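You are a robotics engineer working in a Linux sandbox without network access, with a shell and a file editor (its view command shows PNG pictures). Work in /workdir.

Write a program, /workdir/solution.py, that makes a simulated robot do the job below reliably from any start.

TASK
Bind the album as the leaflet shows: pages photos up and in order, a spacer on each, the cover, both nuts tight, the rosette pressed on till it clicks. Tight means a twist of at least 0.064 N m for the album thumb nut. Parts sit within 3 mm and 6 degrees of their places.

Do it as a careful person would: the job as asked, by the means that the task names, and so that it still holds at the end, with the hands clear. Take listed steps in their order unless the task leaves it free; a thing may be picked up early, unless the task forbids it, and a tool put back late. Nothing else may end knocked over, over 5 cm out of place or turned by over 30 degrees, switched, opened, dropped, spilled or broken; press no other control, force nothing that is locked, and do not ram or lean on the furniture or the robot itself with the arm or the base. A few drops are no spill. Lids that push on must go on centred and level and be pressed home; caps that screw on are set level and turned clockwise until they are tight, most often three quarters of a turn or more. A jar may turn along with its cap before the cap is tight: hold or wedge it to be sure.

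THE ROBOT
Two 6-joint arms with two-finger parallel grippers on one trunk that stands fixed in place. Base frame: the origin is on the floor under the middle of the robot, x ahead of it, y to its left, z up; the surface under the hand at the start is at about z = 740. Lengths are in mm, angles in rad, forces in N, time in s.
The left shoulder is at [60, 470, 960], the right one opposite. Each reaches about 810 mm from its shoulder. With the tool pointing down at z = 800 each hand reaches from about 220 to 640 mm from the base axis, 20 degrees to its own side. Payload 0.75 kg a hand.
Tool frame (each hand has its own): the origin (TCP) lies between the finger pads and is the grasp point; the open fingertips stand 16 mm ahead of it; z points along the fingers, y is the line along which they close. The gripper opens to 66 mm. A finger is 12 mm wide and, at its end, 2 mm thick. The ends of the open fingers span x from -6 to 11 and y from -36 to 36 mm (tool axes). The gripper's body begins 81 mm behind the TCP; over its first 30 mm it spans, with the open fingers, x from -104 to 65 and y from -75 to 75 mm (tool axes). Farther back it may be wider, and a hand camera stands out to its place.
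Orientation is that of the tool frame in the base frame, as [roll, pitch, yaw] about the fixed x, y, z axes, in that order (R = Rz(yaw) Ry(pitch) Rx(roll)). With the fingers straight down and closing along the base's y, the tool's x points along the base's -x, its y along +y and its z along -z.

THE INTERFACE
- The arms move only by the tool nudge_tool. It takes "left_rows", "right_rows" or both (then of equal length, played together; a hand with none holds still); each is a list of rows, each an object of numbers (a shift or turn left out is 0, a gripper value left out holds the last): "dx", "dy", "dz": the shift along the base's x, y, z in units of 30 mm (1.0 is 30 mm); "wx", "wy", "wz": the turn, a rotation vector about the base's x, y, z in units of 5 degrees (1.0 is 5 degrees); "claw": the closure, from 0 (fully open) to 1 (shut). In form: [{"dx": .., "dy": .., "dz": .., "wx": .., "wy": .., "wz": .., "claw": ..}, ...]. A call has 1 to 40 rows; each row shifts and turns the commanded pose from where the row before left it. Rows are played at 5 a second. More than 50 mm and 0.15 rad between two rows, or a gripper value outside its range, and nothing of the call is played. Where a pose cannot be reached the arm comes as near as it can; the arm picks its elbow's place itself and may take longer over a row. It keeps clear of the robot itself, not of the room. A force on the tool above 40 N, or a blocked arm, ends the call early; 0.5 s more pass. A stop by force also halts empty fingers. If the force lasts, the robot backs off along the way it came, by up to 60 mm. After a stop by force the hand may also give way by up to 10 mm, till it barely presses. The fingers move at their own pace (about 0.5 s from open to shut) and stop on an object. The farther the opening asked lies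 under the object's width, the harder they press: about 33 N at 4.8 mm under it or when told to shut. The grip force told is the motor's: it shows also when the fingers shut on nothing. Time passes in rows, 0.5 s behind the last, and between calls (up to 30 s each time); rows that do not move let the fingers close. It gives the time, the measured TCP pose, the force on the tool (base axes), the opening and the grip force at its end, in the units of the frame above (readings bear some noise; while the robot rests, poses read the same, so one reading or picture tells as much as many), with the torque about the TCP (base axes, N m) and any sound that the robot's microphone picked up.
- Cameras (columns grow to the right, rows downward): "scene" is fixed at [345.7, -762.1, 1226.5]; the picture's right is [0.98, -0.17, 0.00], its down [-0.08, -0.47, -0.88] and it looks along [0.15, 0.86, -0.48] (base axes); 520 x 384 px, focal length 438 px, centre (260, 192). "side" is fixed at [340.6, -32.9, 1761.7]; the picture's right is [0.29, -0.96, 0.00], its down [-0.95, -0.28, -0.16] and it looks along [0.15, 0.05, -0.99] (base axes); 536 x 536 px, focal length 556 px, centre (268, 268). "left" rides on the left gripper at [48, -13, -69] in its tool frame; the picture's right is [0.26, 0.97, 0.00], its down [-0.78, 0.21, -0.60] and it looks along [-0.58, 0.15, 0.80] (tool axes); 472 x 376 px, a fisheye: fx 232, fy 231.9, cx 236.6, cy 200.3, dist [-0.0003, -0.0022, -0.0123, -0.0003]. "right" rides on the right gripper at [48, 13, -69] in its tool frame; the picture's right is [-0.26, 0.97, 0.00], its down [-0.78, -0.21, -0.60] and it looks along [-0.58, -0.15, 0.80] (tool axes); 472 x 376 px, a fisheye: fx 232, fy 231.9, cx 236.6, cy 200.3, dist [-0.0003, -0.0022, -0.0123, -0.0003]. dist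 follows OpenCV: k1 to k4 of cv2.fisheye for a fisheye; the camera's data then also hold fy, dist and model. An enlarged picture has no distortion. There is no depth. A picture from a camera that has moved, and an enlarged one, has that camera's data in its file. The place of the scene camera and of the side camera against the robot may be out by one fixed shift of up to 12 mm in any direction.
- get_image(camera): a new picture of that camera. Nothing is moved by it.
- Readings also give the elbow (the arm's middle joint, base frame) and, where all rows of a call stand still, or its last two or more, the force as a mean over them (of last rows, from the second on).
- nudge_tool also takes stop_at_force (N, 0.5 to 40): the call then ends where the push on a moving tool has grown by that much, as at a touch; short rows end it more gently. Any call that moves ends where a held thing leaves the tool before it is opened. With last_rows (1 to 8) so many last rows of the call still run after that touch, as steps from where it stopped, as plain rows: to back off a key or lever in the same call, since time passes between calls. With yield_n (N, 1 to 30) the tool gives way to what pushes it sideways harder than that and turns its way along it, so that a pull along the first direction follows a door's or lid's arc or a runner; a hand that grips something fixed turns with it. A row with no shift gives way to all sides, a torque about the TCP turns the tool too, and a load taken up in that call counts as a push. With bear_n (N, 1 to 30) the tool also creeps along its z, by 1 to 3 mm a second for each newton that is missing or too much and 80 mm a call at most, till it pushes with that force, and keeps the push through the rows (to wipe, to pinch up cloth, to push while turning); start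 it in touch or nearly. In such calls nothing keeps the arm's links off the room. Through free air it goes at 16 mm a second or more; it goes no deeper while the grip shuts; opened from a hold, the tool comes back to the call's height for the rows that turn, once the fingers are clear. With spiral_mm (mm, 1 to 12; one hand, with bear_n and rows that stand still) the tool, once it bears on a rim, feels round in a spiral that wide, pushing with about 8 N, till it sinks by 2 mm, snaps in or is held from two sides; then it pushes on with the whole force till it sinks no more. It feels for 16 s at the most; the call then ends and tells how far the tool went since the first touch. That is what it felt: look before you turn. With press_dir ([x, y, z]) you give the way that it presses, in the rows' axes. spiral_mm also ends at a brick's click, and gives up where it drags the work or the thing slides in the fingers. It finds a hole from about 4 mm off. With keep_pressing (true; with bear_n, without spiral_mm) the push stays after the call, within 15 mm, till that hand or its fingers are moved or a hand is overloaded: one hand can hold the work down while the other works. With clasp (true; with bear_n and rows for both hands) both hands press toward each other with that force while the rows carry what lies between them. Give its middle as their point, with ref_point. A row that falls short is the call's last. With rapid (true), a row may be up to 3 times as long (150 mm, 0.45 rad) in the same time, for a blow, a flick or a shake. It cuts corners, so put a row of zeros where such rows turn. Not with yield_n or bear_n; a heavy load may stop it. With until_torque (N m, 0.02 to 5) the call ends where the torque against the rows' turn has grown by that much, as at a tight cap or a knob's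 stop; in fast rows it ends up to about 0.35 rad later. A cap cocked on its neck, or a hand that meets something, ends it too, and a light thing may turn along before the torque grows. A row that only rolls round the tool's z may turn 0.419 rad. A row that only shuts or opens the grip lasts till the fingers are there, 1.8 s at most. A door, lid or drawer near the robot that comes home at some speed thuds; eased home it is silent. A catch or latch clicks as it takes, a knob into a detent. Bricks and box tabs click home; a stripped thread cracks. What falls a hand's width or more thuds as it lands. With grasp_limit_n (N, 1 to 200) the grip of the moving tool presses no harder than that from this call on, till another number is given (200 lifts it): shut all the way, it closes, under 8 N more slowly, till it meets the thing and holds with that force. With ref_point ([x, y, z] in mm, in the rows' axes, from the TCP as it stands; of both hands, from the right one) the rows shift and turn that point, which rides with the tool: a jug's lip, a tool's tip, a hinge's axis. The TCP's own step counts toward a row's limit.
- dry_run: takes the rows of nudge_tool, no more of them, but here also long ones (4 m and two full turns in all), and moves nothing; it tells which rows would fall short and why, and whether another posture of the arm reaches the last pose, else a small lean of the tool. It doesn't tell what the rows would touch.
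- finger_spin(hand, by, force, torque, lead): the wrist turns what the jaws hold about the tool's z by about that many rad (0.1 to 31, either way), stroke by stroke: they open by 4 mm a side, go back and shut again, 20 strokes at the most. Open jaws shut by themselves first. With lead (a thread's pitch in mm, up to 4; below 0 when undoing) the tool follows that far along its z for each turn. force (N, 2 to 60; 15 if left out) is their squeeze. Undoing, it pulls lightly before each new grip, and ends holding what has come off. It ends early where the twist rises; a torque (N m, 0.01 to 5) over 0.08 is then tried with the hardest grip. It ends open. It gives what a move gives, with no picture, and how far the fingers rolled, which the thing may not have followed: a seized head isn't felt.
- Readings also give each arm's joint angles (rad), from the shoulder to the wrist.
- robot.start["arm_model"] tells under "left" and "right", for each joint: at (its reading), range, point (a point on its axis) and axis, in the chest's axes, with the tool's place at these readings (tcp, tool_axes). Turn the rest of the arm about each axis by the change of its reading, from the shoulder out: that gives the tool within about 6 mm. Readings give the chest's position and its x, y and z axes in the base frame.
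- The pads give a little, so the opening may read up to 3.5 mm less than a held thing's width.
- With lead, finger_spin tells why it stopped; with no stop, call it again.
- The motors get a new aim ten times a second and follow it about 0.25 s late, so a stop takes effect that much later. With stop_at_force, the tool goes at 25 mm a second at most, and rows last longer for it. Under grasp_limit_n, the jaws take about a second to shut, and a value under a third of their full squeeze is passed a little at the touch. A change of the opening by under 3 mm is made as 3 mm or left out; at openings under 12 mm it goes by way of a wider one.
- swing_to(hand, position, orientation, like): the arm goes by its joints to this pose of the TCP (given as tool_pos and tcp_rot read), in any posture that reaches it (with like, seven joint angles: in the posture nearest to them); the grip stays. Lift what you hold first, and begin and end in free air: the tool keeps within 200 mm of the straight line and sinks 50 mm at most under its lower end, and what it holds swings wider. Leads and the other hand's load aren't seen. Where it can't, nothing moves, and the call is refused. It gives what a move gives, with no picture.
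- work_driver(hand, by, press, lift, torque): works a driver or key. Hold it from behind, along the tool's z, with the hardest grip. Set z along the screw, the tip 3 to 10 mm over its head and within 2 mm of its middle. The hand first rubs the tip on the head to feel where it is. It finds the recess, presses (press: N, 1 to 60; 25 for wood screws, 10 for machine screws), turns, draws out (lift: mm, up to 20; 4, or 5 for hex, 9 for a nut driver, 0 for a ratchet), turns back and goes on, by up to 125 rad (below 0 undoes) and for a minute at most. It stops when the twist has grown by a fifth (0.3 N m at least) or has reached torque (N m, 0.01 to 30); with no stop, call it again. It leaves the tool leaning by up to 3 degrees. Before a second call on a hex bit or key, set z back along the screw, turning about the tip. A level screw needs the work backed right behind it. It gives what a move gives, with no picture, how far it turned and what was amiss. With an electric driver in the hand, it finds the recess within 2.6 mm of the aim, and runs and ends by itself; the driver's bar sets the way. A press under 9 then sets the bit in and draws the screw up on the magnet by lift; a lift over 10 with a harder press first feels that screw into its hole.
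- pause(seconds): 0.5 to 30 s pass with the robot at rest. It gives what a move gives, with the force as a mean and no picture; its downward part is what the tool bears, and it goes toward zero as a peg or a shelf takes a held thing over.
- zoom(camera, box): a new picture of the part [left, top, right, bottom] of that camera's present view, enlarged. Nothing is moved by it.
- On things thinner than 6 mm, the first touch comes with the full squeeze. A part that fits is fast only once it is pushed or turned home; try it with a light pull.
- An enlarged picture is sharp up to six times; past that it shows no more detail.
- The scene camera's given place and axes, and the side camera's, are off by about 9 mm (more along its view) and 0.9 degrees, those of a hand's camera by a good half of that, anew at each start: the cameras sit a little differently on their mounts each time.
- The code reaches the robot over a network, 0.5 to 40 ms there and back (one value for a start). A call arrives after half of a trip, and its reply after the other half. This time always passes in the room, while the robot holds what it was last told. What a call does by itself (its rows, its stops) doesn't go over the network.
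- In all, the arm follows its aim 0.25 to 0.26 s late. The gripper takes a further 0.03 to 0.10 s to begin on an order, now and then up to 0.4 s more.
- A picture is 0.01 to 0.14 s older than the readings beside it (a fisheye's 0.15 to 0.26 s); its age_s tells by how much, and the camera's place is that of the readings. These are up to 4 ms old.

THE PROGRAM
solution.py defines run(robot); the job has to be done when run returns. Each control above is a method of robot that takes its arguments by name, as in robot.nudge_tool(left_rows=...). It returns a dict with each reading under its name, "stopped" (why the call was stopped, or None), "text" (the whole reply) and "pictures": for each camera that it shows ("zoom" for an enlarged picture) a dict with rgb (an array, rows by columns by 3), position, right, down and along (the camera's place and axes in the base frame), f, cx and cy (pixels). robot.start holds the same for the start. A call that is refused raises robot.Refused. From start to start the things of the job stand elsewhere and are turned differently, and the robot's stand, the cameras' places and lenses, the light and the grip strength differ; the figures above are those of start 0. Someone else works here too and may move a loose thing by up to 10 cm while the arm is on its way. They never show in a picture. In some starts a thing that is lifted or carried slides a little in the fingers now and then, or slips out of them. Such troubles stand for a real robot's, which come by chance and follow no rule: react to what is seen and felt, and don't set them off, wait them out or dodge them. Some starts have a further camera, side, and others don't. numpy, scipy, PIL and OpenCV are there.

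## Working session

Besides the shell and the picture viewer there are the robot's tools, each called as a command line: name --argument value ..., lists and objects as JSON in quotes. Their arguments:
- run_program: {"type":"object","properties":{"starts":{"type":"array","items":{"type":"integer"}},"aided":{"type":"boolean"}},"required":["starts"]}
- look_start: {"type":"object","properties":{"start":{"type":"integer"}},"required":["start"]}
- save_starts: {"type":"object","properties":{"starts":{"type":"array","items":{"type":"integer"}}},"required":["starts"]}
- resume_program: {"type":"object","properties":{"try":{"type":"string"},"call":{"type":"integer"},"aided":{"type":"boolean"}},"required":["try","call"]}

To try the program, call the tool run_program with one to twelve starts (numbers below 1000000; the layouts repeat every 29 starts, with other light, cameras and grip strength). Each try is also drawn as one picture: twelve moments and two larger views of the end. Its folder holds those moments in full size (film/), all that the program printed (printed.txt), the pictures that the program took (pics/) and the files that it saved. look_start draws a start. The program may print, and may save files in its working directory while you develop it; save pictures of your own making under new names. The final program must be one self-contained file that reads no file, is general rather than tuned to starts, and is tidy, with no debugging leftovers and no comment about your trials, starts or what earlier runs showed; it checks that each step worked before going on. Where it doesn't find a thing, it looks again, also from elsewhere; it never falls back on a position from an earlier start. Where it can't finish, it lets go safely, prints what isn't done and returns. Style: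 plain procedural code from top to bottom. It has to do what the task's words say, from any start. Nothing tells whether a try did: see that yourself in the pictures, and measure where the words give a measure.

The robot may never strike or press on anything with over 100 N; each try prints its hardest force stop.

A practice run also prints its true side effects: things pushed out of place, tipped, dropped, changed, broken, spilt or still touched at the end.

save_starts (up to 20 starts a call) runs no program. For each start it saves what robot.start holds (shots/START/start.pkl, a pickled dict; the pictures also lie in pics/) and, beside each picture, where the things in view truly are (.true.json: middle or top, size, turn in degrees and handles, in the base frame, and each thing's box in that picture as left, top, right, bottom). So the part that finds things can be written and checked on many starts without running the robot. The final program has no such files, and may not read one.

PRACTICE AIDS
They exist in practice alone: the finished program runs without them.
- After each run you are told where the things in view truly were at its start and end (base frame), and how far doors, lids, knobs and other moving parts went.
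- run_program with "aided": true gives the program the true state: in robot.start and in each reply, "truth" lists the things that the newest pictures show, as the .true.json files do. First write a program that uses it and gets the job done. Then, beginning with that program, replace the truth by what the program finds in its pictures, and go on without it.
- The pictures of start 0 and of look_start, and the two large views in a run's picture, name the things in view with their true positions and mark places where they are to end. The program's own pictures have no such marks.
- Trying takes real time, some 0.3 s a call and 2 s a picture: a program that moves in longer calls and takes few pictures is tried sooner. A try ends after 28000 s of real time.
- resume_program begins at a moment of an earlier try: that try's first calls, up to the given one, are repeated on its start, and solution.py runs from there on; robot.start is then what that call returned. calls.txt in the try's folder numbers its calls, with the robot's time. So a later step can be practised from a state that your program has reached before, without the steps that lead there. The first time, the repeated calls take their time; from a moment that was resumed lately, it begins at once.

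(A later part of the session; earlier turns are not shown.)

View /workdir/v/chk225.png

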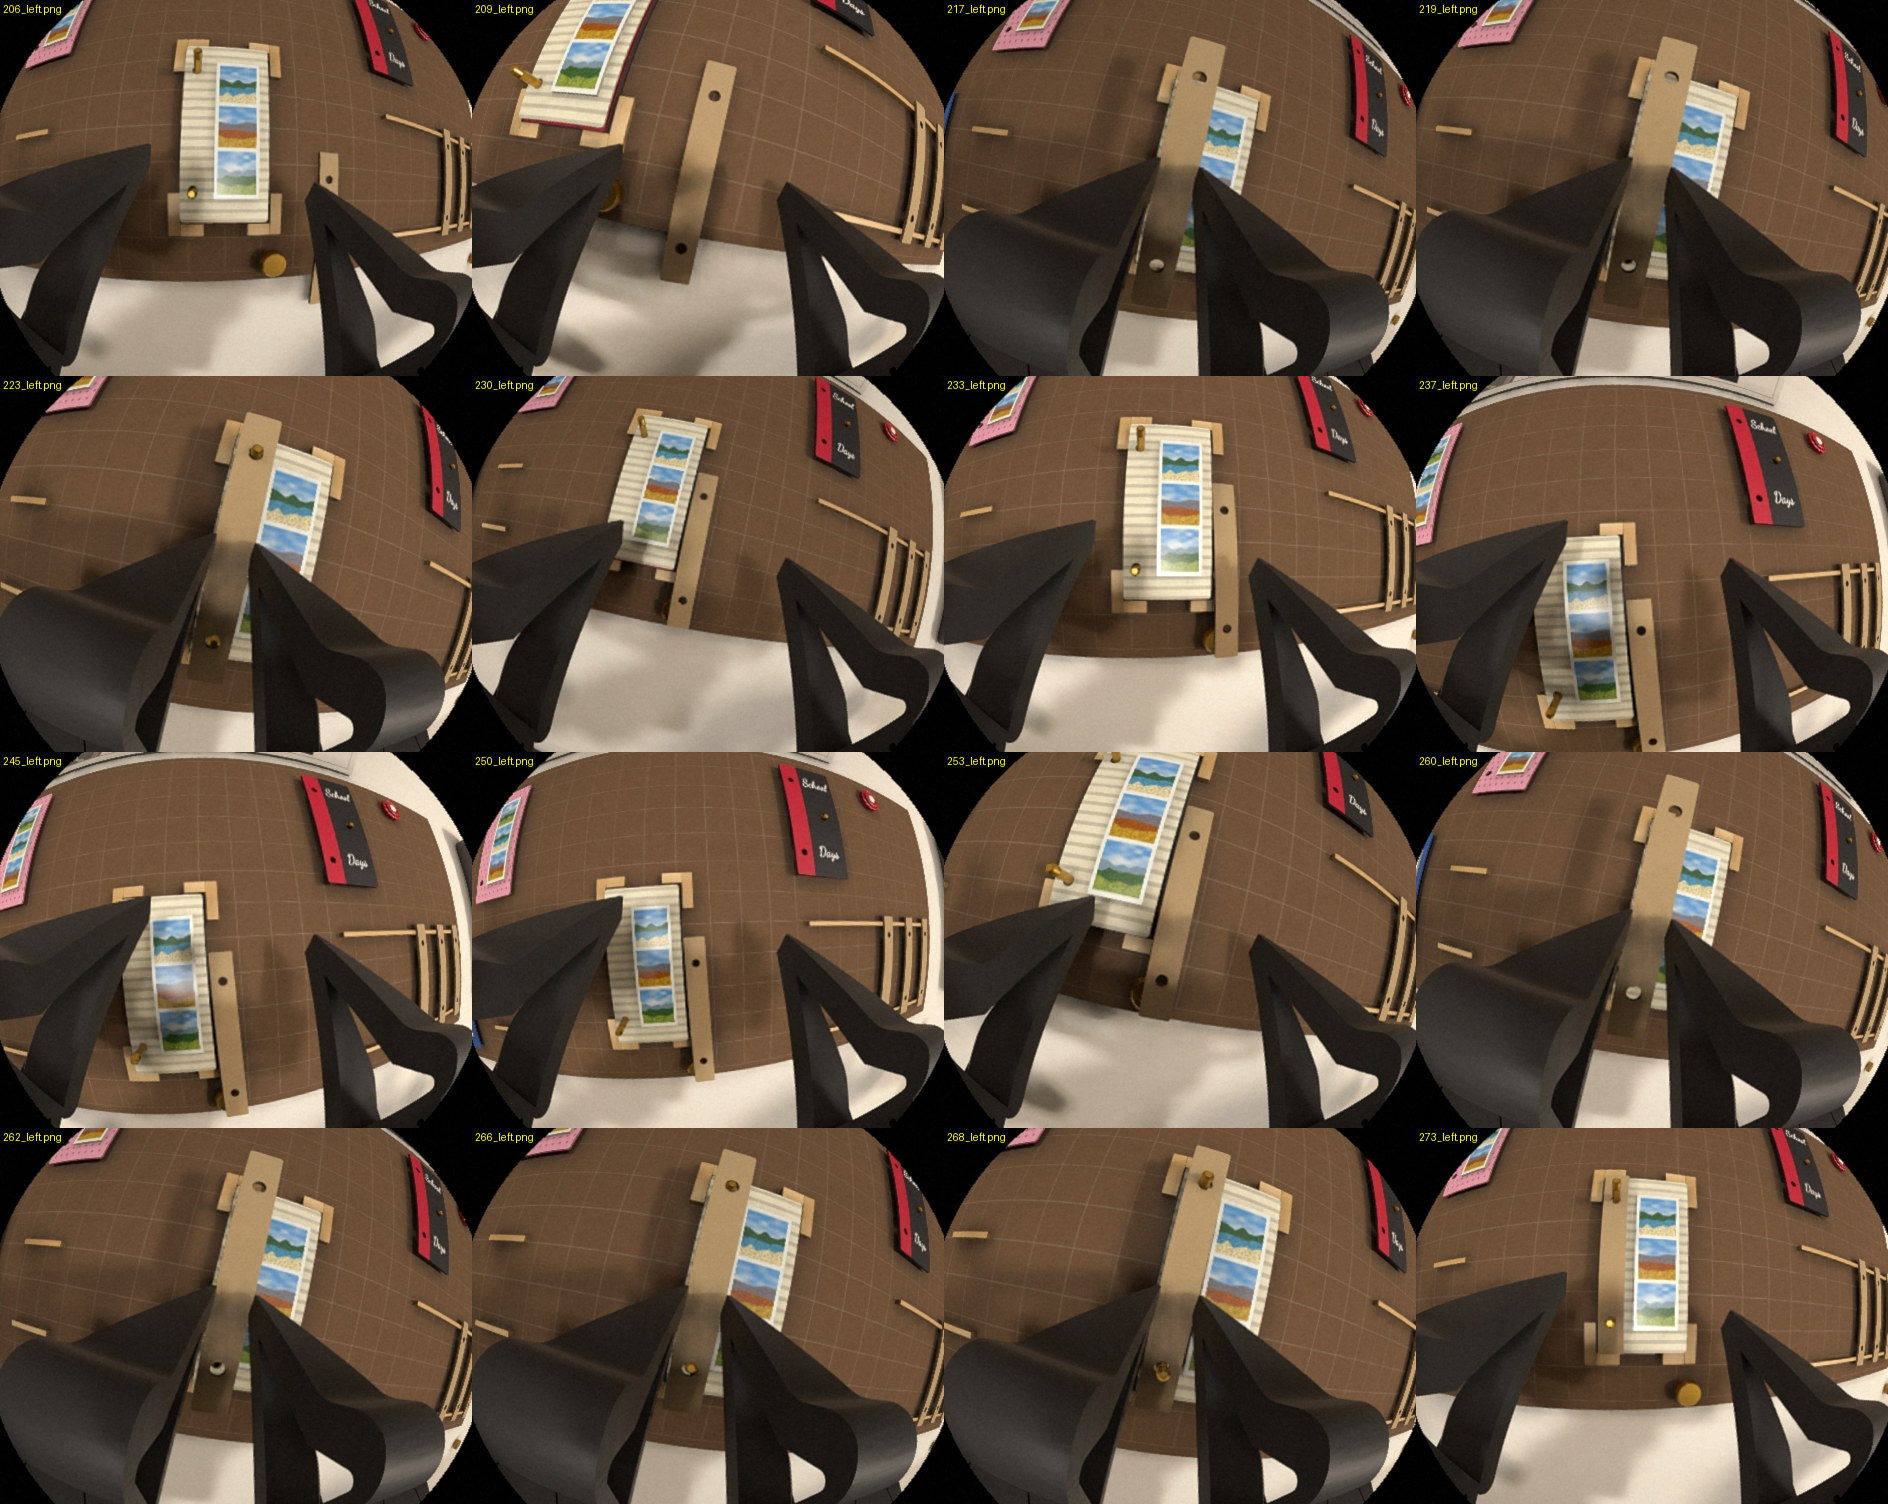

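View /workdir/v/chk229.png

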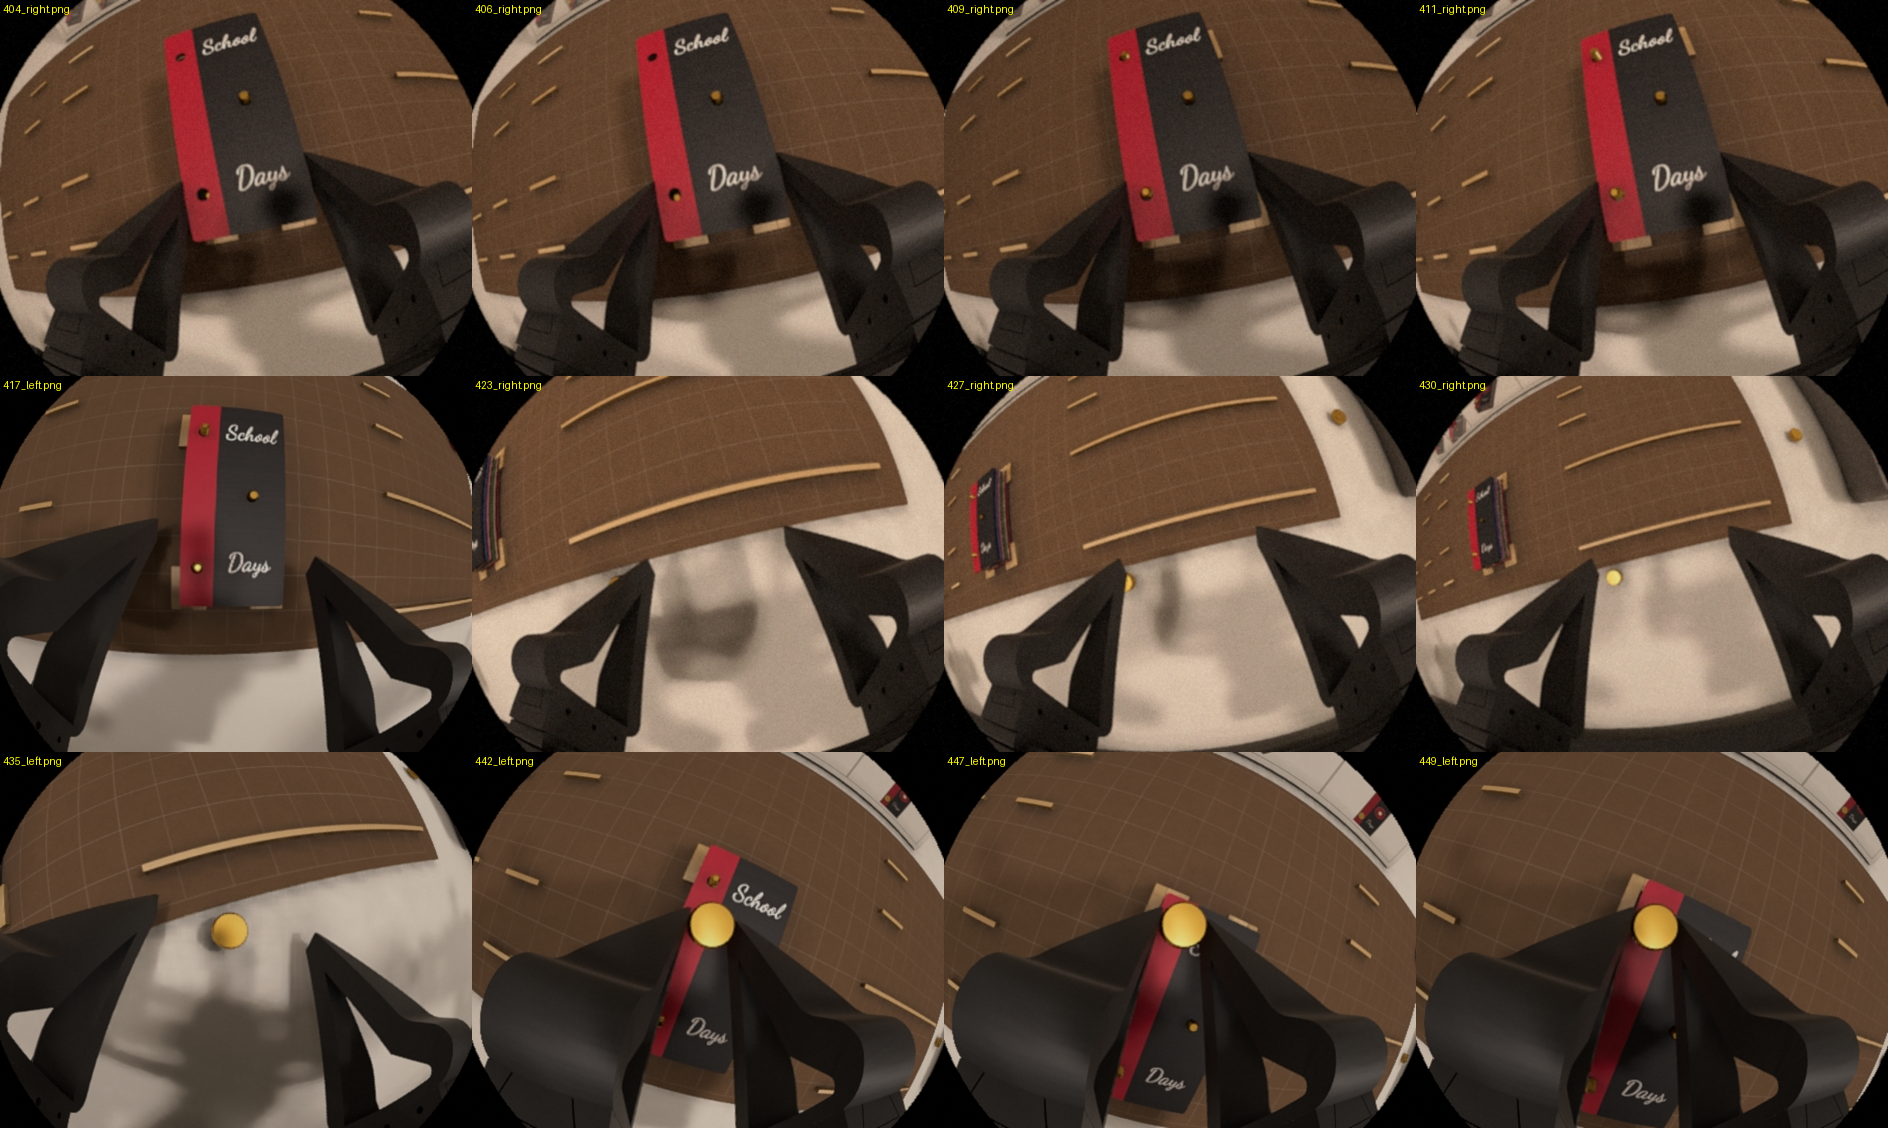

